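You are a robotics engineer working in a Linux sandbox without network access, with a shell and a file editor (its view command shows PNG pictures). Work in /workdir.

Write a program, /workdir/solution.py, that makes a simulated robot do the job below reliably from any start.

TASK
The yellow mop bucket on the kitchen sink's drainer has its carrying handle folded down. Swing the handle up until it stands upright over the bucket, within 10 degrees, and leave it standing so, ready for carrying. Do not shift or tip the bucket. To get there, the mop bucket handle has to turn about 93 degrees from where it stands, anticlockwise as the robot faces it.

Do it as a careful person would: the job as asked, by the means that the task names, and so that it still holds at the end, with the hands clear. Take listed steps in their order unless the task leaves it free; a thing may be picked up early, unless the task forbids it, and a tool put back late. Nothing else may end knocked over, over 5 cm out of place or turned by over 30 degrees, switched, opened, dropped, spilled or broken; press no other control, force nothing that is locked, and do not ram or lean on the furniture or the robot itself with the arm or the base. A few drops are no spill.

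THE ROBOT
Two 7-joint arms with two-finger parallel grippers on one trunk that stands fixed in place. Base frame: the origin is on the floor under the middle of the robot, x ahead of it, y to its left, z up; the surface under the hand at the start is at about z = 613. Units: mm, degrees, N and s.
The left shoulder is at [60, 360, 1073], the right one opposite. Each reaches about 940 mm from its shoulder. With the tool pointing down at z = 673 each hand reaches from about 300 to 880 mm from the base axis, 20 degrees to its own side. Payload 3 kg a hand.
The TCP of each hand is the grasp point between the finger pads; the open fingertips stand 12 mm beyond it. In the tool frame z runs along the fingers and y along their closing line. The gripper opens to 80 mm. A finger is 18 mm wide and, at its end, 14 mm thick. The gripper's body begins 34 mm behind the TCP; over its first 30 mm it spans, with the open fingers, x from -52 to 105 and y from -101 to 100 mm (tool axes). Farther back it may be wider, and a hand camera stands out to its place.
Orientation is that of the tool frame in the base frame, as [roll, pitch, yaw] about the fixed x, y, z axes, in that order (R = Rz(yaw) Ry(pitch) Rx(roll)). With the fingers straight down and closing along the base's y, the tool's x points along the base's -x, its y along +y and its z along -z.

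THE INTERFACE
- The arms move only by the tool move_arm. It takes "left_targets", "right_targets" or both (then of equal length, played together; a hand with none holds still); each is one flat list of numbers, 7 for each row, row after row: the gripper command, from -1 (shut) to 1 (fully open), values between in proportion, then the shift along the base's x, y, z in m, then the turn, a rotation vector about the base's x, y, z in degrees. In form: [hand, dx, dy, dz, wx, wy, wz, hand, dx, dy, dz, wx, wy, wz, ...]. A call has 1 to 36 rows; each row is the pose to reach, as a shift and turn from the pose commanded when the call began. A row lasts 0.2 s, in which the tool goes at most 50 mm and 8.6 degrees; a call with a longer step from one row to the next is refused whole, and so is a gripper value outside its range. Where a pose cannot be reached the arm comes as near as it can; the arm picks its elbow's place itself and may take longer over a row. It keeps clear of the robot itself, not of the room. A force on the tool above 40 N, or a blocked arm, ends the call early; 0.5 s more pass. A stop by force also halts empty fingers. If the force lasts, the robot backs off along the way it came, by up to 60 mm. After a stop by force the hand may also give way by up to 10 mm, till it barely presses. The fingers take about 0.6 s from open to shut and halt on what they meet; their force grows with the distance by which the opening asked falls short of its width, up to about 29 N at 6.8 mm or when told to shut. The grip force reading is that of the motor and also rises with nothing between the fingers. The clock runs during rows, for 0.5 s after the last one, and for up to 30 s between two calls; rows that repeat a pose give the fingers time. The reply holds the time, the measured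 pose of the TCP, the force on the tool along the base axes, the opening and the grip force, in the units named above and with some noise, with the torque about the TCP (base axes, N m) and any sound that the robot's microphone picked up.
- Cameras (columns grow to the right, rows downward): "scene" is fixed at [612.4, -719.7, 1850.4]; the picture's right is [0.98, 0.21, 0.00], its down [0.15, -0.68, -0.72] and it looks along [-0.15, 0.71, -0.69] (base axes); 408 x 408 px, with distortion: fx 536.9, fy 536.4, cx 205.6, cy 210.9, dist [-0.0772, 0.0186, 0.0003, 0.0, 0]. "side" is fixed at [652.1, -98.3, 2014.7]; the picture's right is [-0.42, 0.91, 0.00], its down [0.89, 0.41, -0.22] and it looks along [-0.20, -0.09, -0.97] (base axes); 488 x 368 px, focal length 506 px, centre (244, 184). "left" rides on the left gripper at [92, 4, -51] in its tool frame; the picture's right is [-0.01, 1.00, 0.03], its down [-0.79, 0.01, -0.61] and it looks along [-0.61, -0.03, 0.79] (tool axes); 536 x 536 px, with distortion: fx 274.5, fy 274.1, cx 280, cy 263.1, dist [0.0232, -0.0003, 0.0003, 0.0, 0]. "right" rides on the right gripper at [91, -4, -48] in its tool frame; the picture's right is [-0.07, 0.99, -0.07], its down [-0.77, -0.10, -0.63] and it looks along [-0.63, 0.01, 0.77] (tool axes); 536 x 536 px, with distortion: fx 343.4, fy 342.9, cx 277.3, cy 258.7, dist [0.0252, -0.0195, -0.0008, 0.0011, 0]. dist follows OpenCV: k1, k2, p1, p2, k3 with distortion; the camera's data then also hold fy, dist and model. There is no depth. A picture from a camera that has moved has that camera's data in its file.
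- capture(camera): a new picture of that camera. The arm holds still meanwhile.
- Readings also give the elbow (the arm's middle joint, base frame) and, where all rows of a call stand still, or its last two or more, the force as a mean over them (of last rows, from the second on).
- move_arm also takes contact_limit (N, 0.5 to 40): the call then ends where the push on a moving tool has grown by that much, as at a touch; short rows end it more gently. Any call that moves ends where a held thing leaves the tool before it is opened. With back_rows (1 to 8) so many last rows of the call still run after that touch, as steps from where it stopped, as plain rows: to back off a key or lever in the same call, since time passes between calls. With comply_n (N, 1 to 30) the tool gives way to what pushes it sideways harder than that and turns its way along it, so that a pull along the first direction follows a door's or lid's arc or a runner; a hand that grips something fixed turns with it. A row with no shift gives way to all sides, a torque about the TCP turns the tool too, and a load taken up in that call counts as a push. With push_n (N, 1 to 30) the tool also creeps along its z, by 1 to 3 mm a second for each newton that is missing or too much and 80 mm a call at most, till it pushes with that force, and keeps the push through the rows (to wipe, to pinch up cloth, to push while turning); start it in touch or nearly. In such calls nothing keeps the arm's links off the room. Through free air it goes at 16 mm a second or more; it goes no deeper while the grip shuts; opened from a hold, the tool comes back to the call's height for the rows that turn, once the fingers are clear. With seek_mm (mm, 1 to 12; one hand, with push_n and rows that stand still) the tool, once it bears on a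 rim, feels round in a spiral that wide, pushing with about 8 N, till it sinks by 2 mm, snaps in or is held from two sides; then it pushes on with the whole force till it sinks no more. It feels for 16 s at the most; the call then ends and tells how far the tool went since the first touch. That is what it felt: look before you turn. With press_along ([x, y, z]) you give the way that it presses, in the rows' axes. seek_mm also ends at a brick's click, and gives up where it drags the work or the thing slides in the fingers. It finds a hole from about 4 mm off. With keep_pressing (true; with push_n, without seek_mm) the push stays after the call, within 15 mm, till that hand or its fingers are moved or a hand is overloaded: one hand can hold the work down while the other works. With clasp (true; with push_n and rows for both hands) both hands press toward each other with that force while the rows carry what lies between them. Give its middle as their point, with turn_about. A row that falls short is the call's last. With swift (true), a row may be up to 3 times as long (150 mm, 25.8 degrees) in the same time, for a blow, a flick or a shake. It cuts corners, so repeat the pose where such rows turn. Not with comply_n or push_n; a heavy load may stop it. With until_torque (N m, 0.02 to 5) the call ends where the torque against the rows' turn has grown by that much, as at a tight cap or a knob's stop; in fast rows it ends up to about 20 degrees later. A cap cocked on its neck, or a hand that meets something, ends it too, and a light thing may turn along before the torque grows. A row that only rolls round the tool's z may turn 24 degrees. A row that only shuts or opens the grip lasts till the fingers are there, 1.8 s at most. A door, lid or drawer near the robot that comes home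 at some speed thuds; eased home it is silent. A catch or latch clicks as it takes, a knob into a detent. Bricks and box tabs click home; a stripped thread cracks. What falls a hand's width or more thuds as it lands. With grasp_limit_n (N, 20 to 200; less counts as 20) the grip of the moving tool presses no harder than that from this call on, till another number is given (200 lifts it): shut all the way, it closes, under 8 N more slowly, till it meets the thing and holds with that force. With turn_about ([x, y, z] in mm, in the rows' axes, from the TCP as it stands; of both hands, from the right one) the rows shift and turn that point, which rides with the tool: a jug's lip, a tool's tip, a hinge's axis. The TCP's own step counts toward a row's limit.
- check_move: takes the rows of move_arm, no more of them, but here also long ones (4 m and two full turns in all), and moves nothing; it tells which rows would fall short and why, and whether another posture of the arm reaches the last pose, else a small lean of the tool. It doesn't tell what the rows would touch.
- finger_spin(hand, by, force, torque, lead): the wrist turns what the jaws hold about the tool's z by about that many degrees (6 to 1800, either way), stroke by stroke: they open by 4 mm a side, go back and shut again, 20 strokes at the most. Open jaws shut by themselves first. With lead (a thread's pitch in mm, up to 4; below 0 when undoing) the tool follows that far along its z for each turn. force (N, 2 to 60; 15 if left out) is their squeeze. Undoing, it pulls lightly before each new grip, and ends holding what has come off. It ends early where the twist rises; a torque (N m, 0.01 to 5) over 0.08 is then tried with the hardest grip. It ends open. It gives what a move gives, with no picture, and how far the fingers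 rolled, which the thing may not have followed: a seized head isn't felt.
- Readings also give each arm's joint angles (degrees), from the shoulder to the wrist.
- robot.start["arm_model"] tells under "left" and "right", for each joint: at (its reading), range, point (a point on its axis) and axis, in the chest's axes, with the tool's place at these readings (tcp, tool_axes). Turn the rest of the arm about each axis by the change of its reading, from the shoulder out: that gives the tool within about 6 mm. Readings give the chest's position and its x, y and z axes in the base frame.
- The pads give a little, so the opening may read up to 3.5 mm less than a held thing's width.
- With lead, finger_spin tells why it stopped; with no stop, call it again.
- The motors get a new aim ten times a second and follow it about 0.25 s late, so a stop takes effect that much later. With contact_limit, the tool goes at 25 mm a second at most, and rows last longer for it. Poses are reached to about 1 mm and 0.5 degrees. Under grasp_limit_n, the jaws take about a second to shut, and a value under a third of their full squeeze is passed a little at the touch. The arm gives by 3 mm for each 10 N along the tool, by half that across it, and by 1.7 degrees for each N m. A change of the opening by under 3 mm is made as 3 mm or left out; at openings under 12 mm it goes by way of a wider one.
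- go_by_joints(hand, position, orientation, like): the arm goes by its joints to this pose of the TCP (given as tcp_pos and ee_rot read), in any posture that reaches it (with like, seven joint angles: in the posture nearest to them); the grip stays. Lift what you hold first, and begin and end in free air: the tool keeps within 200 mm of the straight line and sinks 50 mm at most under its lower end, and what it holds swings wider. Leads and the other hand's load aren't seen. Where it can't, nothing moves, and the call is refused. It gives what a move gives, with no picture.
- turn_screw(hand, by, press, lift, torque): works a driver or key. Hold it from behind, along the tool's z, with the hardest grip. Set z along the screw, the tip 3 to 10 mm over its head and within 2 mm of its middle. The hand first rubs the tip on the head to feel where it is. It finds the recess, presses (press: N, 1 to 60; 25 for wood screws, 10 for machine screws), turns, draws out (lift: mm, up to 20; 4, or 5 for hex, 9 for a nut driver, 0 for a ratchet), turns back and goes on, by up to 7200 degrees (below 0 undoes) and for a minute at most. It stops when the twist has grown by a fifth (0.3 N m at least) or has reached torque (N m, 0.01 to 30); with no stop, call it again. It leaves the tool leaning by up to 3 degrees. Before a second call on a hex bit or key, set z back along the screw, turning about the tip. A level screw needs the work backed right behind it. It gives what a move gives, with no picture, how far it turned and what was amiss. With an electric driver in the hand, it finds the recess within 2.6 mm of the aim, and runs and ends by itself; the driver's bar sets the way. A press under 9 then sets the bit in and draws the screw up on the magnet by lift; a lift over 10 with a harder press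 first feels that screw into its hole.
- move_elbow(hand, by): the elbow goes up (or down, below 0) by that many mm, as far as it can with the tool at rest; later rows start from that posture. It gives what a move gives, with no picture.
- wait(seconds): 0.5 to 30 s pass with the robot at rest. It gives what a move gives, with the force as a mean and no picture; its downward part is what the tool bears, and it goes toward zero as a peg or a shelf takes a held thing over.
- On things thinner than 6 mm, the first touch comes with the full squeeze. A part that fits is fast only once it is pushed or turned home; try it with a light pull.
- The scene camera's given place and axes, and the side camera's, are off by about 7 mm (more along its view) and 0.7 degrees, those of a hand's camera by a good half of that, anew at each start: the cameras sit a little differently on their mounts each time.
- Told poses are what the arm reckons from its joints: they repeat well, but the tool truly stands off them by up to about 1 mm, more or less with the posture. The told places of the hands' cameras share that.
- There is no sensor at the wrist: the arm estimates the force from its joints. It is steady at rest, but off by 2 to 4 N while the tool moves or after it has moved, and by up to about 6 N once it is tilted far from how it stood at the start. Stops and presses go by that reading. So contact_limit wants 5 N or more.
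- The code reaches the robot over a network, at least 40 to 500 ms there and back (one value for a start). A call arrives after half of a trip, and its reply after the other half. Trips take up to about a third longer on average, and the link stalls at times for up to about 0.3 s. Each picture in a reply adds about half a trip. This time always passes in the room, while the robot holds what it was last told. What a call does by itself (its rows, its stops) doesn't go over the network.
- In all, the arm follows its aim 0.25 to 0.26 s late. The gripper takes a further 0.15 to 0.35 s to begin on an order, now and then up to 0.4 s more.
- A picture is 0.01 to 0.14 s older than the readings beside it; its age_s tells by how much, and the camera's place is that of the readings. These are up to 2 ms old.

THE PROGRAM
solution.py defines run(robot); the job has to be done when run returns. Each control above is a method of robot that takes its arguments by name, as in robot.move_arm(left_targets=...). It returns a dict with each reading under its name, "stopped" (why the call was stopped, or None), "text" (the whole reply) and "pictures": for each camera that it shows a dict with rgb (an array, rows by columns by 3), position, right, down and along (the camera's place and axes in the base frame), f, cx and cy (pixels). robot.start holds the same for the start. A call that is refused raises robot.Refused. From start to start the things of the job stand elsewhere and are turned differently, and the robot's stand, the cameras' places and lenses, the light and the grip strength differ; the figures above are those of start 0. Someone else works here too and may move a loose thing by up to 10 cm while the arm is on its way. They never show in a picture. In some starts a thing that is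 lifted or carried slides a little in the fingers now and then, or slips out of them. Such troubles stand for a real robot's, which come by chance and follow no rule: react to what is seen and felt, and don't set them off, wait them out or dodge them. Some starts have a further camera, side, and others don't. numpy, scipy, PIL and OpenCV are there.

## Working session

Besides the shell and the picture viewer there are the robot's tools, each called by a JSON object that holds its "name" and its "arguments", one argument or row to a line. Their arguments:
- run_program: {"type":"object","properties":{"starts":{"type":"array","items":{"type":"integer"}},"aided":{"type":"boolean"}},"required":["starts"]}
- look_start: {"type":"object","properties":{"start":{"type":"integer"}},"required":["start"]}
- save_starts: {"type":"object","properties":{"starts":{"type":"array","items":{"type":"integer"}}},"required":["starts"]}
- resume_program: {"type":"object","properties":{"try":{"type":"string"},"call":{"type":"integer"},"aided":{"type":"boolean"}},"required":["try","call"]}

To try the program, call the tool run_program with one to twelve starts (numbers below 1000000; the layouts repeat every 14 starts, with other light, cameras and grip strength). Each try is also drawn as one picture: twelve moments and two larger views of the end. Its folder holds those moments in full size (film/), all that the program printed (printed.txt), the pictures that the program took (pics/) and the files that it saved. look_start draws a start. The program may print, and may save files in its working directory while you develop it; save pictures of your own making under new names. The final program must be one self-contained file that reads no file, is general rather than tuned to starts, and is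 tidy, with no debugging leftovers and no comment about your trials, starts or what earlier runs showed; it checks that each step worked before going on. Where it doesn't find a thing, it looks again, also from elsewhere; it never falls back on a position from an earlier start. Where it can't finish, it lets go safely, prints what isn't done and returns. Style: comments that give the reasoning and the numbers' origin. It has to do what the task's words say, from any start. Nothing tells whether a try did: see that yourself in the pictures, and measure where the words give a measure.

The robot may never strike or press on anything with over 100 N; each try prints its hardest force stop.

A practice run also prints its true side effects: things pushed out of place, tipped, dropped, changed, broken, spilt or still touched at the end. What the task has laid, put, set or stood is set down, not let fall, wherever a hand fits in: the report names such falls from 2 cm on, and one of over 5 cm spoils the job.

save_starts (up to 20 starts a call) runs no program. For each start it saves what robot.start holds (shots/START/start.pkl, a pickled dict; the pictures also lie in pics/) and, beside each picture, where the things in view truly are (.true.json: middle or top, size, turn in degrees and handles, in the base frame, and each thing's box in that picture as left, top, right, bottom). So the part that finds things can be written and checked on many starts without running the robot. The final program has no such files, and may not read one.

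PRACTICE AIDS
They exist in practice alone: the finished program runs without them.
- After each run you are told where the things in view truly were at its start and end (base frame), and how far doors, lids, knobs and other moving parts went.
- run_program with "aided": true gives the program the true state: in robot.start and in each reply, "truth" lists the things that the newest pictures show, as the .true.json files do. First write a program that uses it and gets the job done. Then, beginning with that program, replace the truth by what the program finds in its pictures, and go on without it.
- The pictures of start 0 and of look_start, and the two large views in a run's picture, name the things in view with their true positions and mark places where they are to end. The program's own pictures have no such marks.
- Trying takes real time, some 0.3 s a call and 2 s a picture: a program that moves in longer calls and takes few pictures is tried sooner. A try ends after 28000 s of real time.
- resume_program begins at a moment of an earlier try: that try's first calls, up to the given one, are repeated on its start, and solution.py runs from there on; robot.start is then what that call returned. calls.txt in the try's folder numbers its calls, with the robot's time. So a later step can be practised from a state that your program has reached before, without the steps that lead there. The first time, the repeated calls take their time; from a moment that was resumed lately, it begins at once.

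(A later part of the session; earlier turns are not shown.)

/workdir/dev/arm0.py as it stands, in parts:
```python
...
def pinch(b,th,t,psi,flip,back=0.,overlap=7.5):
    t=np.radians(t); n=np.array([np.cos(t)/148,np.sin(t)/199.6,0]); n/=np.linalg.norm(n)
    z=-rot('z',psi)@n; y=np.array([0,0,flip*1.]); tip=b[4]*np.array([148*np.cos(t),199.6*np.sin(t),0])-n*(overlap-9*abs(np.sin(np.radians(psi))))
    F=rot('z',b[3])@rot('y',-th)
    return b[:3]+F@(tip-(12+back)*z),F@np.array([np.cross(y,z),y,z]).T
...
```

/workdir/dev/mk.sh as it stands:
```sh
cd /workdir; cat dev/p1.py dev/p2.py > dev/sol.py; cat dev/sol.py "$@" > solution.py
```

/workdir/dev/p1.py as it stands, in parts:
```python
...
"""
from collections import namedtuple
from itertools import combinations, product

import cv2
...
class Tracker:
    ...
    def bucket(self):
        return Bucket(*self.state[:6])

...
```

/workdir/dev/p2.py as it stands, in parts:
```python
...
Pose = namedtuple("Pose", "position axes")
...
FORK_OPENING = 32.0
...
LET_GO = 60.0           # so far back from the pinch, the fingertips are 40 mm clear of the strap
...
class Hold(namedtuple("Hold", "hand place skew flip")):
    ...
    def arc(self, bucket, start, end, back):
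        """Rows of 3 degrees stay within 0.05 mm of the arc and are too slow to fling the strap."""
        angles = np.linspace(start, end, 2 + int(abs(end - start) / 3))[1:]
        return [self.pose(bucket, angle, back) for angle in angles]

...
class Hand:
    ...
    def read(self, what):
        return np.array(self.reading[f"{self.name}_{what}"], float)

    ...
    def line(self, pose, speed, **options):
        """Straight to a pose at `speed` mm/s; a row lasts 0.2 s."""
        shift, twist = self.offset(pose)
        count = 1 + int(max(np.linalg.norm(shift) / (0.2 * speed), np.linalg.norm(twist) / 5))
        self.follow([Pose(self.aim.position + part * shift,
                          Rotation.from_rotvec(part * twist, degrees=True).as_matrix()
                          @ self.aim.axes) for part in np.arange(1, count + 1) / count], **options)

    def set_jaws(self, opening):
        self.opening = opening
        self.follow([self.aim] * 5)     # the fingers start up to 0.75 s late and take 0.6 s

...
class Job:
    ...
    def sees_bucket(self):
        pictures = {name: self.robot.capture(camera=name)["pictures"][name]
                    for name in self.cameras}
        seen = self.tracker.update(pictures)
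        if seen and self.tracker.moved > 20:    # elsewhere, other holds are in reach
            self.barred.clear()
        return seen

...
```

```bash
cd /workdir && cat dev/p2.py
```

```text
# ---------------------------------------------------------------------------------------------
# The arms' reach and the room they need
# ---------------------------------------------------------------------------------------------

Pose = namedtuple("Pose", "position axes")
# What an arm has to keep off: the bucket, and balls (x, y, z, radius) round the other arm.
Scene = namedtuple("Scene", "bucket balls")

# From the gripper's data, in the tool frame.
FINGERTIP, FINGER_WIDTH, FINGER_THICKNESS, FULL_OPENING = 12.0, 18.0, 14.0, 80.0
PALM = np.array([(x, y, z) for z in (-34, -85) for x, y in [
    *product((-25, 0, 35), (-101, -50, 0, 50, 101)), *product((-52, 70, 105), (-25, 25))]], float)
WHOLE_HAND = np.vstack([PALM, [(0, y, FINGERTIP) for y in (-54, -27, 0, 27, 54)]])

# The sink unit is over 600 mm deep and the robot needs 300 mm to stand before it, so the wall
# is out of the way of an arm that keeps short of this x, or of the bucket's far side.
FORWARD_LIMIT = 880.0


class Arm:
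    """Kinematics of one arm, for many postures at once (one per row)."""

    def __init__(self, start, hand):
        model = start["arm_model"][hand]
        chest, origin = np.array(start["chest axes"]).T, np.array(start["chest position"])
        self.reference = np.radians(model["at"])
        self.low, self.high = np.radians(model["range"]).T
        chain = np.array([*model["point"], model["tcp"]]) @ chest.T + origin
        self.shoulder, self.links = chain[0], np.diff(chain, axis=0)
        self.axes = unit(np.array(model["axis"]) @ chest.T)
        self.tool = Rotation.from_matrix(chest @ np.array(model["tool_axes"]).T).as_matrix()
        # The shoulder and the column under it are there in any posture.
        self.column = np.array([(*(self.shoulder - depth * UP), 120) for depth in (0, 120, 240)])

    def forward(self, q):
        """The tool's pose, and a point and the axis of each joint."""
        frame, point = np.tile(np.eye(3), (len(q), 1, 1)), np.tile(self.shoulder, (len(q), 1))
        points, axes = [], []
        for angle, axis, link in zip((q - self.reference).T, self.axes, self.links):
            points.append(point)
            axes.append(frame @ axis)
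            frame = frame @ Rotation.from_rotvec(np.outer(angle, axis)).as_matrix()
            point = point + frame @ link
        return Pose(point, frame @ self.tool), np.stack(points, 1), np.stack(axes, 1)

    def solve(self, q, poses, steps, relax=0.1):
        """Damped least squares from q, drifting off the joint limits: postures and success."""
        position, axes = (np.array(column) for column in zip(*poses))
        q = np.broadcast_to(q, (len(position), 7))
        lever = 300.0   # makes mm and radians comparable
        for to_go in range(steps, -1, -1):
            tool, points, joint_axes = self.forward(q)
            error = np.hstack([(position - tool.position) / lever,
                               Rotation.from_matrix(axes @ tool.axes.swapaxes(1, 2)).as_rotvec()])
            if not to_go:
                return q, np.linalg.norm(error, axis=1) < 1 / lever
            moves = np.dstack([np.cross(joint_axes, tool.position[:, None] - points) / lever,
                               joint_axes])
            jacobian = moves.swapaxes(1, 2)
            off_centre = (2 * q - self.low - self.high) / (self.high - self.low)
            drift = -(relax if to_go > 3 else 0) * off_centre[..., None] ** 3
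            step = (drift + moves @ np.linalg.solve(jacobian @ moves + 0.002 * np.eye(6),
                                                    error[..., None] - jacobian @ drift))[..., 0]
            step /= np.maximum(1, 2 * np.abs(step).max(1, keepdims=True))
            q = np.clip(q + step, self.low, self.high)

    def slack(self, q):
        """Degrees to the nearest joint limit; the elbow is straight at a reading of 27."""
        to_limit = np.degrees(np.minimum(q - self.low, self.high - q).min(1))
        return np.minimum(to_limit, np.degrees(q[:, 3]) - 27)

    def balls(self, q, hand_points=WHOLE_HAND):
        """For each posture, points on the hand and balls round the links, sized from pictures."""
        tool, joints, _ = self.forward(q)
        shoulder, elbow, wrist = joints[:, 0], joints[:, 3], joints[:, 4]
        balls = [((shoulder + joints[:, 2]) / 2, 90), (joints[:, 2], 90), (elbow, 100),
                 ((2 * elbow + wrist) / 3, 80), ((elbow + 2 * wrist) / 3, 110), (wrist, 110),
                 (joints[:, 6], 80), (tool.position - 130 * tool.axes[:, :, 2], 70),
                 *[(tool.position + tool.axes @ point, 0) for point in hand_points]]
        return np.stack([np.insert(centres, 3, radius, axis=1) for centres, radius in balls], 1)

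    def room_gap(self, q, scene):
        """Distance to the forward limit, the drainer's level or the other arm."""
        bucket, balls = scene.bucket, self.balls(q).reshape(-1, 4)
        gaps = [max(FORWARD_LIMIT, bucket.x + RIM * bucket.size) - balls[:, 0],
                balls[:, 2] - (bucket.z + FOOT_Z * bucket.size),
                (cdist(balls[:, :3], scene.balls[:, :3]) - scene.balls[:, 3]).min(1)]
        return (np.min(gaps, 0) - balls[:, 3]).reshape(len(q), -1).min(1)

    def bucket_gap(self, q, bucket, at_work=False):
        """Distance to the bucket. At work, the fingers and the raised handle don't count."""
        balls = self.balls(q, PALM if at_work else WHOLE_HAND)
        centres, radii = balls[..., :3], balls[..., 3]
        # The bucket is taken as an oval column out to the folded strap and up to the wringer.
        local = (centres - bucket.pivot) @ bucket.frame()
        half = bucket.size * (STRAP + STRAP_WIDTH / 2)
        ratio = np.linalg.norm(local[..., :2] / half, axis=2)
        beside = (ratio - 1) * ratio / (np.linalg.norm(local[..., :2] / half ** 2, axis=2) + 1e-9)
        above = local[..., 2] - WRINGER_Z * bucket.size
        gap = np.where(np.minimum(beside, above) > 0, np.hypot(beside, above),
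                       np.maximum(beside, above))
        if not at_work:
            strap = bucket.place(strap_points(STRAP_WIDTH / 2, 0, 31)[:, 0], bucket.angle)
            gap = np.minimum(gap, np.linalg.norm(centres[:, :, None] - strap, axis=3).min(2))
        return (gap - radii).min(1)

    def way_is_clear(self, way, scene):
        # 35 mm is three times the error of a first sight; the balls are 20 mm too ample.
        room = self.room_gap(way, scene)
        return self.bucket_gap(way, scene.bucket).min() > 35 and room.min() > min(room[0], 0) - 20


# ---------------------------------------------------------------------------------------------
# Planning
# ---------------------------------------------------------------------------------------------

# Round the folded strap, jaws this wide put the upper fingertip level with the rim: it can't
# slip under the rim and tip the bucket on the way up.
FORK_OPENING = 32.0
RIM_GAP = 3.0           # fingertips to rim while passing it; that leaves 9 mm of strap to lift
FULL_DEPTH = 10.0       # so much further in, the pads cover the strap's whole width
LET_GO = 60.0           # so far back from the pinch, the fingertips are 40 mm clear of the strap
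# Stops on the way in, as (back, up). At the first the whole hand, 101 mm to each side of the
# TCP, is still above the wringer.
WAY_IN = ((90.0, 180.0), (70.0, 80.0), (50.0, 0.0), (20.0, 0.0))


class Hold(namedtuple("Hold", "hand place skew flip")):
    """A way to take the strap: `place` degrees round the oval from its middle, the fingers in its
    plane and `skew` degrees off square, and the hand either way up."""

    def pose(self, bucket, angle, back=0.0, up=0.0):
        """The tool with the handle at `angle`, drawn `back` from where it just passes the rim."""
        cos, sin, _ = turn("z", self.place)[:, 0]
        outward = unit(np.array([cos, sin / OVAL, 0]))
        z, y = -turn("z", self.skew) @ outward, self.flip * UP
        corner = FINGER_WIDTH / 2 * abs(np.sin(np.radians(self.skew)))
        tip = bucket.size * RIM * np.array([cos, OVAL * sin, 0]) + (RIM_GAP + corner) * outward
        frame = bucket.frame(angle)
        rise = up * abs(np.cos(np.radians(angle)))      # a raised handle is high enough as it is
        return Pose(bucket.pivot + frame @ (tip - (FINGERTIP + back) * z) + rise * UP,
                    frame @ np.column_stack([np.cross(y, z), y, z]))

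    def course(self, bucket, steps):
        """The stops on the way in, the swing in so many steps, and the way off."""
        return [*(self.pose(bucket, bucket.angle, *stop) for stop in WAY_IN),
                *(self.pose(bucket, angle) for angle in np.linspace(bucket.angle, UPRIGHT, steps)),
                self.pose(bucket, UPRIGHT, LET_GO)]

    def arc(self, bucket, start, end, back):
        """Rows of 3 degrees stay within 0.05 mm of the arc and are too slow to fling the strap."""
        angles = np.linspace(start, end, 2 + int(abs(end - start) / 3))[1:]
        return [self.pose(bucket, angle, back) for angle in angles]

    def lever(self, bucket):
        return bucket.size * RIM * np.cos(np.radians(self.place)) + RIM_GAP

    def clear_angle(self, bucket):
        """The angle from which the lower finger can go in deep, over rim and wringer."""
        radius = self.lever(bucket) - FULL_DEPTH - FINGER_WIDTH / 2
        below = FORK_OPENING / 2 + FINGER_THICKNESS
        height = WRINGER_Z * bucket.size + RIM_GAP
        rise = np.degrees(np.arctan2(below, radius) + np.arcsin(height / np.hypot(radius, below)))
        return np.clip(bucket.angle, rise, 180 - rise)


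def plan_holds(arm, hand, q_now, scene):
    """The holds that this arm can carry through, as (cost, hold, postures along its course)."""
    # The places leave out 10 to 35 degrees, where the fingers would meet the wringer's clip.
    places = (-60, -52, -45, -37, -30, -20, -10, 0, 38, 45, 52, 60)
    choices = [Hold(hand, *c) for c in product(places, (-28, -14, 0, 14, 28), (1, -1))]
    # A seven-joint arm has many postures for a pose; each hold is tried from several.
    tries = 8
    holds = tries * choices
    scatter = np.random.default_rng(0).normal(size=(len(holds), 7))
    q = np.clip(q_now + scatter * [0.7, 0.5, 0.9, 0.2, 1.0, 0.5, 1.3], arm.low, arm.high)
    postures, possible, slack, room = [], True, np.inf, np.inf
    for poses in zip(*(hold.course(scene.bucket, 8) for hold in choices)):
        steps, relax = (6, 0.1) if postures else (30, 0.3)
        q, reached = arm.solve(q, tries * poses, steps, relax)
        postures.append(q)
        possible &= reached & (arm.bucket_gap(q, scene.bucket, at_work=True) > FULL_DEPTH + 2)
        slack, room = np.minimum(slack, arm.slack(q)), np.minimum(room, arm.room_gap(q, scene))
    pace = np.degrees(np.abs(np.diff(postures, axis=0)).max((0, 2)))    # high near a singularity
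    possible &= (slack > 3) & (room > 0) & (pace < 45)
    # Best is a square hold with a long lever, in an easy posture near the present one.
    place, skew = np.array([(hold.place, hold.skew) for hold in holds]).T
    cost = (30 / np.cos(np.radians(place)) + 0.7 * np.abs(skew) + 1.5 * np.maximum(0, 28 - slack)
            + 0.7 * np.maximum(0, pace - 15) + 0.2 * np.maximum(0, 80 - room)
            + 2 * np.abs(postures[0] - q_now).sum(1))
    best = {}
    for i in sorted(np.flatnonzero(possible), key=cost.__getitem__):
        best.setdefault(holds[i], (cost[i], holds[i], [q[i] for q in postures]))
    return list(best.values())


def plan_viewpoints(arm, mount, q_now, scene, wish):
    """Poses and postures that aim the hand's camera at the bucket, nearest to the wish first.

    The wish is: degrees outward from the line to the shoulder, elevation, distance and roll.
    """
    bucket = scene.bucket
    changes = sorted(product((0, -1, 1, 2), (0, -1, 1, -2), (0, -1, 1, 2), (0, -1, 1, -2, 2)),
                     key=lambda change: np.square(change).sum())
    to_shoulder = unit((arm.shoulder - bucket.pivot) * [1, 1, 0])
    poses = []
    for outward, elevation, distance, roll in wish + np.array(changes) * [20, 9, 50, 18]:
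        level = turn("z", -np.sign(arm.shoulder[1]) * outward) @ to_shoulder
        along = -unit(level + np.tan(np.radians(elevation)) * UP)
        right = unit(np.cross(UP, along))   # the cameras are mounted upside down
        axes = np.column_stack([right, np.cross(along, right), along]) @ turn("z", roll)
        # Tilted by 10 degrees, the camera has the bucket clear of the fingers.
        axes = axes @ turn("x", -10) @ mount.axes.T
        poses.append(Pose(bucket.pivot - distance * along - axes @ mount.position, axes))
    q, reached = arm.solve(q_now, poses, 30, relax=0.3)
    # The gap leaves room for someone to move the bucket by 100 mm.
    fine = (reached & (arm.slack(q) > 8) & (arm.room_gap(q, scene) > 40)
            & (arm.bucket_gap(q, bucket) > 110))
    return [(poses[i], q[i]) for i in np.flatnonzero(fine)]


def plan_steps_away(arm, q_now, pose, scene):
    """Straight 130 mm shifts that don't near the bucket, those that gain most room first."""
    directions = unit(np.array([d for d in product((-1, 0, 1), (-1, 0, 1), (0, 0.4, 1)) if any(d)]))
    q, fine = q_now, True
    start = arm.bucket_gap(q_now[None], scene.bucket)[0]
    for distance in np.linspace(0, 130, 11)[1:]:
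        poses = [Pose(pose.position + distance * d, pose.axes) for d in directions]
        q, reached = arm.solve(q, poses, 5)
        gap = arm.bucket_gap(q, scene.bucket)
        fine &= reached & (arm.slack(q) > 3) & (arm.room_gap(q, scene) > -20) & (gap > start - 3)
    gain = gap + 40 * directions[:, 2] + 2 * np.minimum(arm.slack(q), 25)
    return [poses[i] for i in np.argsort(-gain) if fine[i]]


# ---------------------------------------------------------------------------------------------
# Moving
# ---------------------------------------------------------------------------------------------

SHORTLIST = 12      # so many planned moves are put to the robot's own check before giving up


class Setback(Exception):
    """A step didn't work; the job may be taken up again after letting go."""


def thin_out(path):
    """Rows from a densely sampled path, up to 30 mm and 5 degrees apart: a calm 150 mm/s."""
    last = path[0]
    for pose, ahead in zip(path, path[1:]):
        twist = np.degrees(Rotation.from_matrix(ahead.axes @ last.axes.T).magnitude())
        if np.linalg.norm(ahead.position - last.position) > 30 or twist > 5:
            last = pose
            yield pose


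class Hand:
    """One arm's motions. Rows count from the commanded pose, so that is kept here as `aim`."""

    def __init__(self, robot, name):
        self.robot, self.name, self.reading = robot, name, robot.start
        self.arm = Arm(robot.start, name)
        self.aim, self.home, self.home_joints = self.pose, self.pose, self.joints
        self.opening = FULL_OPENING
        camera = robot.start["pictures"][name]
        axes = np.array([camera["right"], camera["down"], camera["along"]]).T
        self.mount = Pose((camera["position"] - self.aim.position) @ self.aim.axes,
                          Rotation.from_matrix(self.aim.axes.T @ axes).as_matrix())

    def read(self, what):
        return np.array(self.reading[f"{self.name}_{what}"], float)

    @property
    def pose(self):
        return Pose(self.read("tcp_pos"), turn("xyz", self.read("ee_rot")))

    @property
    def joints(self):
        return np.radians(self.read("joint angles"))

    def offset(self, pose):
        """Shift and rotation vector from the aim to a pose."""
        rotation = Rotation.from_matrix(pose.axes @ self.aim.axes.T)
        return pose.position - self.aim.position, rotation.as_rotvec(degrees=True)

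    def targets(self, poses):
        rows, before = [], np.zeros(3)
        for shift, twist in map(self.offset, poses):
            if np.linalg.norm(twist - before) > 180:    # past half a turn, keep on the same way
                twist -= 360 * unit(twist)
            rows += [2 * self.opening / FULL_OPENING - 1, *(shift / 1000), *twist]
            before = twist
        return {f"{self.name}_targets": [float(number) for number in rows]}

    def follow(self, poses, **options):
        """One row for each pose, 36 to a call."""
        for first in range(0, len(poses), 36):
            rows = poses[first:first + 36]
            self.reading = self.robot.move_arm(**self.targets(rows), **options)
            self.aim, stopped = rows[-1], self.reading["stopped"]
            shift, twist = map(np.linalg.norm, self.offset(self.pose))
            # Poses are reached to 1 mm. Once stopped or short, the robot aims at where it is.
            if stopped or shift > 1.5 or twist > 1.5:
                self.aim = self.pose
            if stopped or shift > 4 or twist > 3:
                raise Setback(stopped or f"the {self.name} hand fell {shift:.0f} mm short")

    def can_follow(self, poses):
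        try:
            return "fall short" not in self.robot.check_move(**self.targets(poses))["text"]
        except self.robot.Refused:      # longer than the robot will check
            return False

    def line(self, pose, speed, **options):
        """Straight to a pose at `speed` mm/s; a row lasts 0.2 s."""
        shift, twist = self.offset(pose)
        count = 1 + int(max(np.linalg.norm(shift) / (0.2 * speed), np.linalg.norm(twist) / 5))
        self.follow([Pose(self.aim.position + part * shift,
                          Rotation.from_rotvec(part * twist, degrees=True).as_matrix()
                          @ self.aim.axes) for part in np.arange(1, count + 1) / count], **options)

    def set_jaws(self, opening):
        self.opening = opening
        self.follow([self.aim] * 5)     # the fingers start up to 0.75 s late and take 0.6 s

    def travel(self, pose, q, scene, onward=()):
        """Through free air to a pose, provided the onward poses are in reach from there.

        The tool takes the path that turning the joints evenly toward posture q gives it, which
        avoids joint limits, or else the same by way of the start posture. False if both are barred.
        """
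        for postures in ([self.joints, q], [self.joints, self.home_joints, q]):
            way = np.vstack([np.linspace(a, b, 200) for a, b in zip(postures, postures[1:])])
            path = [Pose(*tool) for tool in zip(*self.arm.forward(way)[0])]
            if self.arm.way_is_clear(way, scene) and self.can_follow([*path[::25], pose, *onward]):
                self.follow([*thin_out(path), pose, pose])
                return True
        return False

    def go_to_view(self, scene, wish):
        choices = plan_viewpoints(self.arm, self.mount, self.joints, scene, wish)
        return any(self.travel(pose, q, scene) for pose, q in choices[:SHORTLIST])

    def step_away(self, scene):
        for pose in plan_steps_away(self.arm, self.joints, self.aim, scene)[:SHORTLIST]:
            if self.can_follow([pose]):
                self.line(pose, speed=100)
                return


# ---------------------------------------------------------------------------------------------
# The job
# ---------------------------------------------------------------------------------------------

ATTEMPTS = 6
GOOD_LEAN, ALLOWED_LEAN = 5.0, 10.0     # aim for half of what the task allows
TOUCH = 10.0    # N; the force reading is itself off by up to 6 N with the tool tilted
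# Viewpoints: the free hand watches from its own side, out of the way. The working hand looks
# with its camera rolled to either side, which makes a mounting error show with opposite signs.
WATCH = (25, 40, 520, 0)
SURVEY = ((0, 45, 480, -60), (0, 55, 330, 60))


class Job:
    def __init__(self, robot):
        self.robot = robot
        self.hands = {name: Hand(robot, name) for name in HANDS}
        self.cameras = list(robot.start["pictures"])
        self.tracker = Tracker(self.cameras)
        self.worker = None      # the hand that is down at the bucket
        self.surveyed = set()   # hands whose camera's mounting error has been measured
        self.barred = set()     # holds that the robot turned out not to reach
        self.deeper = 0.0       # added to the reach under the strap once it has slid off

    @property
    def bucket(self):
        return self.tracker.bucket

    @property
    def lean(self):
        return abs(self.bucket.angle - UPRIGHT) if self.tracker.handle_seen else np.inf

    def other(self, hand):
        return next(other for other in self.hands.values() if other is not hand)

    def scene(self, hand, planned=()):
        """What is in this hand's way, with the other arm as it stands and as it is planned."""
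        other = self.other(hand)
        balls = other.arm.balls(np.array([other.joints, *planned]))
        return Scene(self.bucket, np.vstack([other.arm.column, *balls]))

    def sees_bucket(self):
        pictures = {name: self.robot.capture(camera=name)["pictures"][name]
                    for name in self.cameras}
        seen = self.tracker.update(pictures)
        if seen and self.tracker.moved > 20:    # elsewhere, other holds are in reach
            self.barred.clear()
        return seen

    def look(self):
        # The second go is for a bucket that was being moved between the pictures.
        if not (self.sees_bucket() or self.sees_bucket()):
            raise Setback("the bucket is out of sight")

    def search(self):
        """Sweep both hands' cameras across the sink from the start poses, high above it."""
        for hand in self.hands.values():
            if self.tracker.known and not hand.travel(hand.home, hand.home_joints,
                                                      self.scene(hand)):
                raise Setback("the bucket is out of sight and the way up isn't clear")
        for yaws in ((0, 0), (-25, 25), (-45, -20), (20, 45)):
            for hand, yaw in zip(self.hands.values(), yaws):
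                ahead = turn("z", yaw) @ turn("y", -35) @ turn("y", 180)
                hand.line(Pose(hand.home.position, ahead), speed=100)
            if self.sees_bucket():
                return
        raise Setback("the bucket wasn't found")

    def holds(self, scenes):
        """Holds with their postures, best first, for the hands whose scenes are given."""
        plans = [plan for hand, scene in scenes.items()
                 for plan in plan_holds(hand.arm, hand.name, hand.home_joints, scene)]
        holds = [(hold, postures) for _, hold, postures in sorted(plans) if hold not in self.barred]
        if not holds:
            raise Setback("no hand can follow the handle's swing")
        return holds

    def survey(self):
        """Pick the working hand, post the other as a watcher and measure the bucket closely."""
        hold, postures = self.holds({hand: Scene(self.bucket, self.other(hand).arm.column)
                                     for hand in self.hands.values()})[0]
        hand = self.hands[hold.hand]
        watcher = self.other(hand)
        watcher.go_to_view(self.scene(watcher, postures), WATCH)
        self.look()
        if hand not in self.surveyed or not self.tracker.handle_seen:
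            for *place, roll in SURVEY:
                # The last roll is toward the way that the hand has to turn for its hold.
                if hand.go_to_view(self.scene(hand), (*place, hold.flip * roll)):
                    self.look()
            self.surveyed.add(hand)
        return hand

    def reach(self, hand):
        """Take the hand to the first stop of the best hold that the robot can carry through."""
        scene = self.scene(hand)
        choices = self.holds({hand: Scene(self.bucket, self.other(hand).arm.column)})
        for hold, postures in choices[:SHORTLIST]:
            first, *onward = hold.course(self.bucket, 14)
            if hand.travel(first, postures[0], scene, onward):
                return hold
            self.barred.add(hold)
        raise Setback(f"the {hand.name} hand found no clear way to the handle")

    def approach(self, hand, hold):
        """Bring the open jaws up to the strap, looking again at each stop."""
        hand.set_jaws(FORK_OPENING)
        if abs(hand.read("grip_width") - FORK_OPENING) > 4:
            raise Setback("the jaws didn't open as asked")
        for number, (back, _) in enumerate(WAY_IN):
            self.look()
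            here, *onward = hold.course(self.bucket, 20)[number:]
            # A small change is made up for on the way; a large one needs a new plan.
            off = np.linalg.norm(here.position - hand.aim.position)
            if off > back / 4:
                raise Setback(f"the handle is {off:.0f} mm from where it was")
            if not hand.can_follow(onward):
                self.barred.add(hold)
                raise Setback(f"the {hand.name} arm can't follow the swing in this posture")
            if number + 1 < len(WAY_IN):
                self.worker = hand
                hand.line(onward[0], speed=25, contact_limit=TOUCH)
        if not self.tracker.handle_seen:
            raise Setback("the handle isn't to be seen before the fingers")

    def lift_past_rim(self, hand, hold):
        """Put the jaws round the strap and raise it on the lower finger. Returns the hand's angle.

        A pinch on the 9 mm beside the rim would squeeze the strap out or jam the fingers against
        the rim, and either would shift the bucket. Lying loose, the strap passes on no such force.
        """
        bucket = self.bucket
        angle = hold.clear_angle(bucket)
        hand.line(hold.pose(bucket, bucket.angle, -self.deeper), speed=20, contact_limit=TOUCH)
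        if angle != bucket.angle:
            hand.follow(hold.arc(bucket, bucket.angle, angle, -self.deeper), contact_limit=TOUCH)
            lag = np.degrees((FORK_OPENING - STRAP_THICKNESS) / 2 / hold.lever(bucket))
            self.tracker.expect(angle - lag * np.sign(angle - bucket.angle))
            self.look()
            if self.tracker.moved > FULL_DEPTH:
                raise Setback(f"the bucket has moved by {self.tracker.moved:.0f} mm")
            if abs(self.bucket.angle - angle) > 2 * lag:
                self.deeper = min(self.deeper + RIM_GAP / 2, RIM_GAP)
                raise Setback("the handle didn't come up with the finger")
        return angle

    def swing_upright(self, hand, hold, angle):
        """Take the strap deep between the jaws, lead it to the top and centre it with a pinch.

        The jaws stay open on the way, since shut they would drag the bucket by any error of the arc.
        """
        hand.line(hold.pose(self.bucket, angle, -FULL_DEPTH), speed=20, contact_limit=TOUCH)
        hand.follow(hold.arc(self.bucket, angle, UPRIGHT, -FULL_DEPTH), contact_limit=TOUCH)
        hand.set_jaws(0.0)
        # The pads give, so the opening may read up to 3.5 mm less than the strap is thick.
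        if abs(hand.read("grip_width") - STRAP_THICKNESS * self.bucket.size) > 4:
            raise Setback("the handle isn't between the fingers")
        self.tracker.expect(UPRIGHT)

    def let_go(self):
        """Open, draw the fingers straight off the strap and get well clear."""
        hand, self.worker = self.worker, None
        if hand is None:
            return
        hand.set_jaws(FORK_OPENING)
        position, axes = hand.aim
        hand.line(Pose(position - LET_GO * axes[:, 2], axes), speed=40)
        self.sees_bucket()
        hand.step_away(self.scene(hand))

    def attempt(self):
        hand = self.survey()
        if self.lean <= GOOD_LEAN:
            return
        hold = self.reach(hand)
        try:
            self.approach(hand, hold)
            self.swing_upright(hand, hold, self.lift_past_rim(hand, hold))
        except Setback:
            self.tracker.expect(FOLDED)     # let go short of the top, it sinks back
            raise
        finally:
            self.let_go()

    def run(self):
        in_sight = self.tracker.update(self.robot.start["pictures"])
        for _ in range(ATTEMPTS):
            try:
                if not in_sight:
                    self.search()
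                self.attempt()
            except (Setback, self.robot.Refused) as why:
                print(f"Setback: {why}.")
            # Only friction holds the handle up, so judge after a pause in which it could sink.
            self.robot.wait(seconds=2)
            in_sight = self.sees_bucket()
            if in_sight and self.lean <= GOOD_LEAN:
                break
        if in_sight and self.lean < ALLOWED_LEAN:
            print(f"Done: the handle stands {self.lean:.1f} degrees off upright.")
        else:
            print("Not done: the handle wasn't seen standing upright.")


def run(robot):
    Job(robot).run()
```

```bash
cd /workdir && cat dev/wrap.py && cat dev/x3.py && ls
```

```text
# ---- debug wrapper ----
import time as _t
def _tb(t):
    P=np.array(t['pivot']);d=np.array(t['handles'][0])-P; a=t['axis']
    y1=np.arctan2(d[1],d[0]); y2=np.arctan2(-a[0],a[1]); y=y1+0.5*np.angle(np.exp(1j*(y2-y1))) if t['now']>60 else y2
    return np.array([*P,np.degrees(y),np.linalg.norm(d)/141.8,90-t['now']])
class _Proxy:
    def __init__(s,r):
        s.r=r; s.start=r.start; s.Refused=r.Refused; s.truth=None; s.note(r.start); s.first=s.truth
    def note(s,r):
        for x in r.get('truth') or []:
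            if 'handle' in x['name']: s.truth=_tb(x)
    def __getattr__(s,n):
        f=getattr(s.r,n)
        def g(**k):
            try: r=f(**k)
            except s.Refused as e: print('   REFUSED',n,e); raise
            s.note(r)
            if n=='check_move':
                if 'every row' not in r['text']: print('   check:',r['text'])
            elif n!='capture':
                h=k.get('hand') or ('left' if 'left_targets' in k else 'right')
                tr='' if s.truth is None else f"d {(s.truth-s.first)[:4].round(1).tolist()} ang {s.truth[5]:.1f}"
                extra=[l for l in r['text'].split('\n') if 'sound' in l or 'heard' in l]
                print(f"  {r['time']:.0f}s {n[:4]} {h[0]}",np.round(r[h+'_tcp_pos']).astype(int).tolist(),'F',r[h+'_ft_force'],'w',r[h+'_grip_width'],'q',np.round(r[h+'_joint angles']).astype(int).tolist(),
                      ('like off %d'%np.abs(np.array(k['like'])-r[h+'_joint angles']).max()) if 'like' in k else '',tr,r['stopped'] or '',extra or '')
            return r
        return g
_run=run
def run(robot):
    P=_Proxy(robot); up=Tracker.update
    def update(self,pics):
        t0=_t.process_time(); ok=up(self,pics); e=self.state[:6]-(P.truth if P.truth is not None else 0); e[3]=(e[3]+180)%360-180; e[4]*=RIM
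        print('LOOK',ok,'err' if P.truth is not None else 'est',e.round(1).tolist(),'moved %.1f'%self.moved,'handle',self.handle_seen,'%.1fs'%(_t.process_time()-t0))
        return ok
    Tracker.update=update
    if '_hook' in globals(): _hook(P)
    _reach=Job.reach; holds=[]
    def reach(s,h):
        r=_reach(s,h); print('HOLD',r); holds.append(tuple(r)); return r
    Job.reach=reach
    import io,contextlib; buf=io.StringIO()
    try:
        with contextlib.redirect_stdout(buf): _run(P)
    finally:
        t=buf.getvalue(); open('log.txt','w').write(t)
        print('\n'.join(l[:170] for l in t.split('\n') if l.startswith(('HOLD','Setback','Done','Not','LOOK False','   check','   REF','gap','released','NOTE'))))
        if P.truth is not None and P.first is not None: print('shift',(P.truth-P.first)[:4].round(1))


def _hook(P):
    # emulated troubles, chosen by layout
    LAY=np.array([(668,-164),(763,-68),(590,-169),(636,-264),(584,-152),(654,91),(767,-97),(765,80),(579,-51),(659,17),(707,75),(660,-152),(624,54),(577,-187)])
    k=int(np.argmin(np.linalg.norm(LAY-P.truth[:2],axis=1)))
    what=TROUBLE[k]; print('layout',k,what)
    P.start=dict(P.start); P.start['pictures']={n:p for n,p in P.start['pictures'].items() if n!='side'}
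    up=Tracker.update; n=[0]
    def update(self,pics):
        n[0]+=1
        if what[0]=='moved' and n[0]<=what[1]: pics={c:{**p,'position':np.array(p['position'])+[*what[2],0]} for c,p in pics.items()}
        if what[0]=='blind' and n[0] in what[1]: pics={c:{**p,'rgb':np.repeat(p['rgb'][:,:,1:2],3,2)} for c,p in pics.items()}
        return up(self,pics)
    Tracker.update=update
    sw=Job.swing_upright; done=[]
    def swing(self,hand,hold,angle):
        if done or what[0] not in('slip','short'): return sw(self,hand,hold,angle)
        done.append(1)
        hand.line(hold.pose(self.bucket, angle, -FULL_DEPTH), speed=20); hand.set_jaws(0.0)
        hand.follow(hold.arc(self.bucket, angle, what[1], -FULL_DEPTH))
        if what[0]=='slip': raise Setback('emulated slip')
        self.tracker.expect(UPRIGHT)
    Job.swing_upright=swing
    if what[0]=='only':
        H=Job.holds; Job.holds=lambda s,sc:[x for x in H(s,sc) if what[1](x[0])]
TROUBLE={k:('none',) for k in range(14)}
TROUBLE.update({11:('only',lambda h:abs(h.skew)==28),1:('only',lambda h:h.place<=-52),7:('short',83),5:('only',lambda h:abs(h.skew)==28)})
dev
pics
runs
shots
solution.py
start0
```

```bash
cd /workdir && sed -i "s/,5:('only',lambda h:abs(h.skew)==28)})/})/" dev/x3.py && tail -2 dev/x3.py && bash dev/mk.sh dev/wrap.py dev/x3.py && python3 -c "import solution" && ls runs
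```

```text
TROUBLE={k:('none',) for k in range(14)}
TROUBLE.update({11:('only',lambda h:abs(h.skew)==28),1:('only',lambda h:h.place<=-52),7:('short',83)})
002_start2
003_start2
005_start13
005_start2
005_start3
006_start0
006_start11
006_start13
007_start0
007_start13
007_start3
008_start13
009_start13
010_start10
010_start4
010_start6
011_start1
011_start11
011_start12
011_start14
011_start17
011_start2
011_start27
011_start4
011_start5
011_start7
011_start8
011_start9
012_start15
012_start16
012_start18
012_start19
012_start21
012_start22
012_start23
012_start24
012_start25
012_start26
012_start28
012_start31
```

{"name": "run_program", "arguments": {
  "starts": [2,16,11,1,7,13,6,5],
  "aided": true
}}

```text
start 2: the program ran to its end; ended at 73 s after 56 calls; force stops 0; side effects: none; picture: runs/013_start2/film.png
truly, at the start (base frame, mm): mop bucket handle middle [500.0, -152.0, 1136.0], turned to 93.0 degrees (shut 93.0, open -93.0)
truly, at the end (base frame, mm): mop bucket handle middle [590.0, -169.0, 1233.0], turned to -0.3 degrees (shut 93.0, open -93.0); mop bucket middle [590.0, -169.0, 1041.0], turned -101.0 degrees
truly, parts that move: mop bucket handle turns from 93 (shut) to -93 (open) degrees: 93 at the start, -0.3 to 93 on the way, -0.3 at the end
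layout 2 ('none',)
HOLD Hold(hand='right', place=-10, skew=0, flip=-1)
Done: the handle stands 0.5 degrees off upright.
shift [0. 0. 0. 0.]

start 16: the program ran to its end; ended at 65 s after 56 calls; force stops 0; side effects: none; picture: runs/013_start16/film.png
truly, at the start (base frame, mm): mop bucket handle middle [500.0, -151.0, 1136.0], turned to 93.0 degrees (shut 93.0, open -93.0); mop bucket middle [590.0, -169.0, 1041.0], turned -101.0 degrees
truly, at the end (base frame, mm): mop bucket handle middle [590.0, -169.0, 1233.0], turned to -0.0 degrees (shut 93.0, open -93.0); mop bucket middle [590.0, -169.0, 1041.0], turned -101.0 degrees
truly, parts that move: mop bucket handle turns from 93 (shut) to -93 (open) degrees: 93 at the start, -0 to 93 on the way, -0 at the end
layout 2 ('none',)
HOLD Hold(hand='right', place=-10, skew=0, flip=-1)
Done: the handle stands 0.1 degrees off upright.
shift [0. 0. 0. 0.]

start 11: the program ran to its end; ended at 100 s after 75 calls; force stops 0; side effects: none; picture: runs/013_start11/film.png
truly, at the start (base frame, mm): mop bucket handle middle [675.0, -237.0, 1123.0], turned to 93.0 degrees (shut 93.0, open -93.0)
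truly, at the end (base frame, mm): mop bucket handle middle [660.0, -152.0, 1214.0], turned to 0.0 degrees (shut 93.0, open -93.0); mop bucket middle [660.0, -152.0, 1033.0], turned 10.0 degrees
truly, parts that move: mop bucket handle turns from 93 (shut) to -93 (open) degrees: 93 at the start, 0 to 93 on the way, 0 at the end; kitchen sink hot tap head turns from 0 (shut) to 85 (open) degrees: 0 at the start, 0 to 0 on the way, 0 at the end
layout 11 ('only', <function <lambda> at 0x7fc8cdb40400>)
HOLD Hold(hand='right', place=-20, skew=-28, flip=1)
Done: the handle stands 0.2 degrees off upright.
shift [ 0.   0.   0.  -0.1]

start 1: the program ran to its end; ended at 93 s after 75 calls; force stops 0; side effects: none; picture: runs/013_start1/film.png
truly, at the start (base frame, mm): mop bucket handle middle [777.0, -158.0, 1124.0], turned to 93.0 degrees (shut 93.0, open -93.0)
truly, at the end (base frame, mm): mop bucket handle middle [763.0, -69.0, 1220.0], turned to 0.5 degrees (shut 93.0, open -93.0); mop bucket middle [763.0, -68.0, 1030.0], turned 9.0 degrees
truly, parts that move: mop bucket handle turns from 93 (shut) to -93 (open) degrees: 93 at the start, 0.5 to 93 on the way, 0.5 at the end
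layout 1 ('only', <function <lambda> at 0x7f56eea0c4a0>)
HOLD Hold(hand='right', place=-52, skew=0, flip=1)
Done: the handle stands 0.5 degrees off upright.
shift [ 0.  0.  0. -0.]

start 7: the program ran to its end; ended at 107 s after 98 calls; force stops 0; side effects: none; picture: runs/013_start7/film.png
truly, at the start (base frame, mm): mop bucket handle middle [705.0, 9.0, 1141.0], turned to 93.0 degrees (shut 93.0, open -93.0)
truly, at the end (base frame, mm): mop bucket handle middle [765.0, 80.0, 1239.0], turned to 0.0 degrees (shut 93.0, open -93.0); mop bucket middle [765.0, 80.0, 1045.0], turned -41.0 degrees
truly, parts that move: mop bucket handle turns from 93 (shut) to -93 (open) degrees: 93 at the start, 0 to 93 on the way, 0 at the end
layout 7 ('short', 83)
HOLD Hold(hand='left', place=-30, skew=0, flip=1)
HOLD Hold(hand='left', place=-30, skew=0, flip=1)
Done: the handle stands 0.2 degrees off upright.
shift [ 0.  0.  0. -0.]

start 13: the program ran to its end; ended at 72 s after 56 calls; force stops 0; side effects: none; picture: runs/013_start13/film.png
truly, at the start (base frame, mm): mop bucket handle middle [661.0, -147.0, 1145.0], turned to 93.0 degrees (shut 93.0, open -93.0)
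truly, at the end (base frame, mm): mop bucket handle middle [577.0, -186.0, 1243.0], turned to 0.3 degrees (shut 93.0, open -93.0); mop bucket middle [577.0, -186.0, 1048.0], turned 115.0 degrees
truly, parts that move: mop bucket handle turns from 93 (shut) to -93 (open) degrees: 93 at the start, 0.3 to 93 on the way, 0.3 at the end
layout 13 ('none',)
HOLD Hold(hand='left', place=45, skew=0, flip=-1)
Done: the handle stands 0.3 degrees off upright.
shift [ 0.   1.   0.  -0.4]

start 6: the program ran to its end; ended at 87 s after 56 calls; force stops 0; side effects: none; picture: runs/013_start6/film.png
truly, at the start (base frame, mm): mop bucket handle middle [695.0, -28.0, 1149.0], turned to 93.0 degrees (shut 93.0, open -93.0)
truly, at the end (base frame, mm): mop bucket handle middle [767.0, -96.0, 1254.0], turned to 0.3 degrees (shut 93.0, open -93.0); mop bucket middle [767.0, -97.0, 1045.0], turned -134.0 degrees
truly, parts that move: mop bucket handle turns from 93 (shut) to -93 (open) degrees: 93 at the start, 0.3 to 93 on the way, 0.3 at the end
layout 6 ('none',)
HOLD Hold(hand='right', place=38, skew=0, flip=-1)
Done: the handle stands 0.3 degrees off upright.
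shift [0.  0.  0.  0.1]

start 5: the program ran to its end; ended at 87 s after 56 calls; force stops 0; side effects: none; picture: runs/013_start5/film.png
truly, at the start (base frame, mm): mop bucket handle middle [721.0, 157.0, 1149.0], turned to 93.0 degrees (shut 93.0, open -93.0)
truly, at the end (base frame, mm): mop bucket handle middle [654.0, 91.0, 1249.0], turned to 0.2 degrees (shut 93.0, open -93.0); mop bucket middle [654.0, 91.0, 1051.0], turned 135.0 degrees
truly, parts that move: mop bucket handle turns from 93 (shut) to -93 (open) degrees: 93 at the start, 0.2 to 93 on the way, 0.2 at the end
layout 5 ('none',)
HOLD Hold(hand='left', place=38, skew=0, flip=-1)
Done: the handle stands 0.2 degrees off upright.
shift [0.  0.  0.  0.1]
```

```bash
cd /workdir && python3 - <<'EOF'
p=open('dev/p2.py').read()
old='''        """Take the strap deep between the jaws, lead it to the top and centre it with a pinch.

        The jaws stay open on the way, since shut they would drag the bucket by any error of the arc.
        """'''
new='''        """Take the strap deep between the jaws, lead it to the top and centre it with a pinch.

        The jaws stay open on the way: shut, they would drag the bucket by any error of the arc.
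        """'''
assert old in p; p=p.replace(old,new)
old='''        hand.set_jaws(FORK_OPENING)
        position, axes = hand.aim
        hand.line(Pose(position - LET_GO * axes[:, 2], axes), speed=40)
        self.sees_bucket()
'''
new='''        # Even if one of these is cut short, the hand must not stay at the bucket.
        with suppress(Setback):
            hand.set_jaws(FORK_OPENING)
        with suppress(Setback):
            position, axes = hand.aim
            hand.line(Pose(position - LET_GO * axes[:, 2], axes), speed=40)
        self.sees_bucket()
'''
assert old in p; p=p.replace(old,new)
open('dev/p2.py','w').write(p)
p=open('dev/p1.py').read()
p=p.replace("from collections import namedtuple\n","from collections import namedtuple\nfrom contextlib import suppress\n")
open('dev/p1.py','w').write(p)
EOF
bash dev/mk.sh; awk 'length>100{print FILENAME": "FNR": "length}' solution.py; wc -l solution.py; grep -n -i -E "truth|trial|debug|open\(|start [0-9]|earlier run" solution.py
python3 - <<'EOF'
import ast,re
src=open('/workdir/solution.py').read()
t=ast.parse(src)
names=set()
for n in ast.walk(t):
    if isinstance(n,(ast.FunctionDef,ast.ClassDef)): names.add(n.name)
    if isinstance(n,ast.Name) and isinstance(n.ctx,ast.Store): names.add(n.id)
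    if isinstance(n,ast.alias): names.add(n.asname or n.name)
    if isinstance(n,ast.Attribute) and isinstance(n.ctx,ast.Store): names.add(n.attr)
print([n for n in names if len(re.findall(r'\b'+re.escape(n)+r'\b',src))<2])
EOF
```

```text
991 solution.py
[]
```

{"name": "run_program", "arguments": {
  "starts": [1400,1401,1402,1403,1404,1405,1406,1407,1408,1409,1410,1411]
}}

```text
start 1400: the program ran to its end; ended at 69 s after 66 calls; force stops 0; side effects: none; picture: runs/014_start1400/film.png
truly, at the start (base frame, mm): mop bucket handle middle [610.0, -228.0, 1115.0], turned to 93.0 degrees (shut 93.0, open -93.0)
truly, at the end (base frame, mm): mop bucket handle middle [668.0, -164.0, 1206.0], turned to 0.1 degrees (shut 93.0, open -93.0); mop bucket middle [668.0, -164.0, 1026.0], turned -42.0 degrees
truly, parts that move: mop bucket handle turns from 93 (shut) to -93 (open) degrees: 93 at the start, 0 to 93 on the way, 0.1 at the end
Done: the handle stands 0.1 degrees off upright.

start 1401: the program ran to its end; ended at 84 s after 66 calls; force stops 0; side effects: none; picture: runs/014_start1401/film.png
truly, at the start (base frame, mm): mop bucket handle middle [777.0, -158.0, 1124.0], turned to 93.0 degrees (shut 93.0, open -93.0)
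truly, at the end (base frame, mm): mop bucket handle middle [763.0, -68.0, 1220.0], turned to -0.0 degrees (shut 93.0, open -93.0); mop bucket middle [763.0, -69.0, 1030.0], turned 8.0 degrees
truly, parts that move: mop bucket handle turns from 93 (shut) to -93 (open) degrees: 93 at the start, -0.1 to 93 on the way, -0 at the end; kitchen sink hot tap head turns from 0 (shut) to 85 (open) degrees: 0 at the start, 0 to 0 on the way, 0 at the end
Done: the handle stands 0.0 degrees off upright.

start 1402: the program ran to its end; ended at 73 s after 66 calls; force stops 0; side effects: none; picture: runs/014_start1402/film.png
truly, at the start (base frame, mm): mop bucket handle middle [500.0, -152.0, 1136.0], turned to 93.0 degrees (shut 93.0, open -93.0)
truly, at the end (base frame, mm): mop bucket handle middle [590.0, -169.0, 1233.0], turned to -0.3 degrees (shut 93.0, open -93.0); mop bucket middle [590.0, -169.0, 1041.0], turned -101.0 degrees
truly, parts that move: mop bucket handle turns from 93 (shut) to -93 (open) degrees: 93 at the start, -0.3 to 93 on the way, -0.3 at the end
Done: the handle stands 0.4 degrees off upright.

start 1403: the program ran to its end; ended at 70 s after 66 calls; force stops 0; side effects: none; picture: runs/014_start1403/film.png
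truly, at the start (base frame, mm): mop bucket handle middle [635.0, -363.0, 1154.0], turned to 93.0 degrees (shut 93.0, open -93.0)
truly, at the end (base frame, mm): mop bucket handle middle [636.0, -264.0, 1258.0], turned to 0.1 degrees (shut 93.0, open -93.0); mop bucket middle [636.0, -264.0, 1051.0], turned -1.0 degrees
truly, parts that move: mop bucket handle turns from 93 (shut) to -93 (open) degrees: 93 at the start, 0.1 to 93 on the way, 0.1 at the end; kitchen sink hot tap head turns from 0 (shut) to 85 (open) degrees: 0 at the start, 0 to 0 on the way, 0 at the end; kitchen sink cold tap head turns from 0 (shut) to 85 (open) degrees: 0 at the start, 0 to 0 on the way, 0 at the end
Done: the handle stands 0.2 degrees off upright.

start 1404: the program ran to its end; ended at 70 s after 66 calls; force stops 0; side effects: none; picture: runs/014_start1404/film.png
truly, at the start (base frame, mm): mop bucket handle middle [519.0, -210.0, 1116.0], turned to 93.0 degrees (shut 93.0, open -93.0)
truly, at the end (base frame, mm): mop bucket handle middle [583.0, -152.0, 1208.0], turned to 0.5 degrees (shut 93.0, open -93.0); mop bucket middle [584.0, -152.0, 1025.0], turned -48.0 degrees
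truly, parts that move: mop bucket handle turns from 93 (shut) to -93 (open) degrees: 93 at the start, 0.5 to 93 on the way, 0.5 at the end
Done: the handle stands 0.2 degrees off upright.

start 1405: the program ran to its end; ended at 73 s after 66 calls; force stops 0; side effects: none; picture: runs/014_start1405/film.png
truly, at the start (base frame, mm): mop bucket handle middle [721.0, 157.0, 1149.0], turned to 93.0 degrees (shut 93.0, open -93.0)
truly, at the end (base frame, mm): mop bucket handle middle [654.0, 91.0, 1249.0], turned to 0.2 degrees (shut 93.0, open -93.0); mop bucket middle [654.0, 91.0, 1051.0], turned 135.0 degrees
truly, parts that move: mop bucket handle turns from 93 (shut) to -93 (open) degrees: 93 at the start, 0.2 to 93 on the way, 0.2 at the end
Done: the handle stands 0.2 degrees off upright.

start 1406: the program ran to its end; ended at 67 s after 66 calls; force stops 0; side effects: none; picture: runs/014_start1406/film.png
truly, at the start (base frame, mm): mop bucket handle middle [695.0, -28.0, 1149.0], turned to 93.0 degrees (shut 93.0, open -93.0)
truly, at the end (base frame, mm): mop bucket handle middle [767.0, -97.0, 1254.0], turned to -0.0 degrees (shut 93.0, open -93.0); mop bucket middle [767.0, -97.0, 1045.0], turned -134.0 degrees
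truly, parts that move: mop bucket handle turns from 93 (shut) to -93 (open) degrees: 93 at the start, -0 to 93 on the way, -0 at the end
Done: the handle stands 0.3 degrees off upright.

start 1407: the program ran to its end; ended at 84 s after 66 calls; force stops 0; side effects: none; picture: runs/014_start1407/film.png
truly, at the start (base frame, mm): mop bucket handle middle [705.0, 10.0, 1141.0], turned to 93.0 degrees (shut 93.0, open -93.0)
truly, at the end (base frame, mm): mop bucket handle middle [765.0, 80.0, 1239.0], turned to 0.2 degrees (shut 93.0, open -93.0); mop bucket middle [765.0, 80.0, 1045.0], turned -41.0 degrees
truly, parts that move: mop bucket handle turns from 93 (shut) to -93 (open) degrees: 93 at the start, 0.2 to 93 on the way, 0.2 at the end
Done: the handle stands 0.1 degrees off upright.

start 1408: the program ran to its end; ended at 77 s after 66 calls; force stops 0; side effects: none; picture: runs/014_start1408/film.png
truly, at the start (base frame, mm): mop bucket handle middle [493.0, -51.0, 1128.0], turned to 93.0 degrees (shut 93.0, open -93.0); mop bucket middle [579.0, -51.0, 1038.0], turned -90.0 degrees
truly, at the end (base frame, mm): mop bucket handle middle [579.0, -51.0, 1220.0], turned to 0.0 degrees (shut 93.0, open -93.0); mop bucket middle [579.0, -51.0, 1038.0], turned -90.0 degrees
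truly, parts that move: mop bucket handle turns from 93 (shut) to -93 (open) degrees: 93 at the start, 0 to 93 on the way, 0 at the end
Done: the handle stands 0.3 degrees off upright.

start 1409: the program ran to its end; ended at 96 s after 66 calls; force stops 0; side effects: none; picture: runs/014_start1409/film.png
truly, at the start (base frame, mm): mop bucket handle middle [580.0, 74.0, 1150.0], turned to 93.0 degrees (shut 93.0, open -93.0)
truly, at the end (base frame, mm): mop bucket handle middle [659.0, 17.0, 1253.0], turned to 0.4 degrees (shut 93.0, open -93.0); mop bucket middle [659.0, 17.0, 1048.0], turned -126.0 degrees
truly, parts that move: mop bucket handle turns from 93 (shut) to -93 (open) degrees: 93 at the start, 0.4 to 93 on the way, 0.4 at the end
Done: the handle stands 0.2 degrees off upright.

start 1410: the program ran to its end; ended at 103 s after 66 calls; force stops 0; side effects: none; picture: runs/014_start1410/film.png
truly, at the start (base frame, mm): mop bucket handle middle [658.0, 155.0, 1129.0], turned to 93.0 degrees (shut 93.0, open -93.0)
truly, at the end (base frame, mm): mop bucket handle middle [706.0, 75.0, 1227.0], turned to 0.3 degrees (shut 93.0, open -93.0); mop bucket middle [707.0, 75.0, 1032.0], turned -149.0 degrees
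truly, parts that move: mop bucket handle turns from 93 (shut) to -93 (open) degrees: 93 at the start, 0.3 to 93 on the way, 0.3 at the end
Done: the handle stands 0.2 degrees off upright.

start 1411: the program ran to its end; ended at 104 s after 66 calls; force stops 0; side effects: none; picture: runs/014_start1411/film.png
truly, at the start (base frame, mm): mop bucket handle middle [675.0, -237.0, 1123.0], turned to 93.0 degrees (shut 93.0, open -93.0)
truly, at the end (base frame, mm): mop bucket handle middle [660.0, -152.0, 1214.0], turned to 0.0 degrees (shut 93.0, open -93.0); mop bucket middle [660.0, -152.0, 1033.0], turned 10.0 degrees
truly, parts that move: mop bucket handle turns from 93 (shut) to -93 (open) degrees: 93 at the start, -0 to 93 on the way, 0 at the end; kitchen sink hot tap head turns from 0 (shut) to 85 (open) degrees: 0 at the start, 0 to 0 on the way, 0 at the end
Done: the handle stands 0.0 degrees off upright.
```

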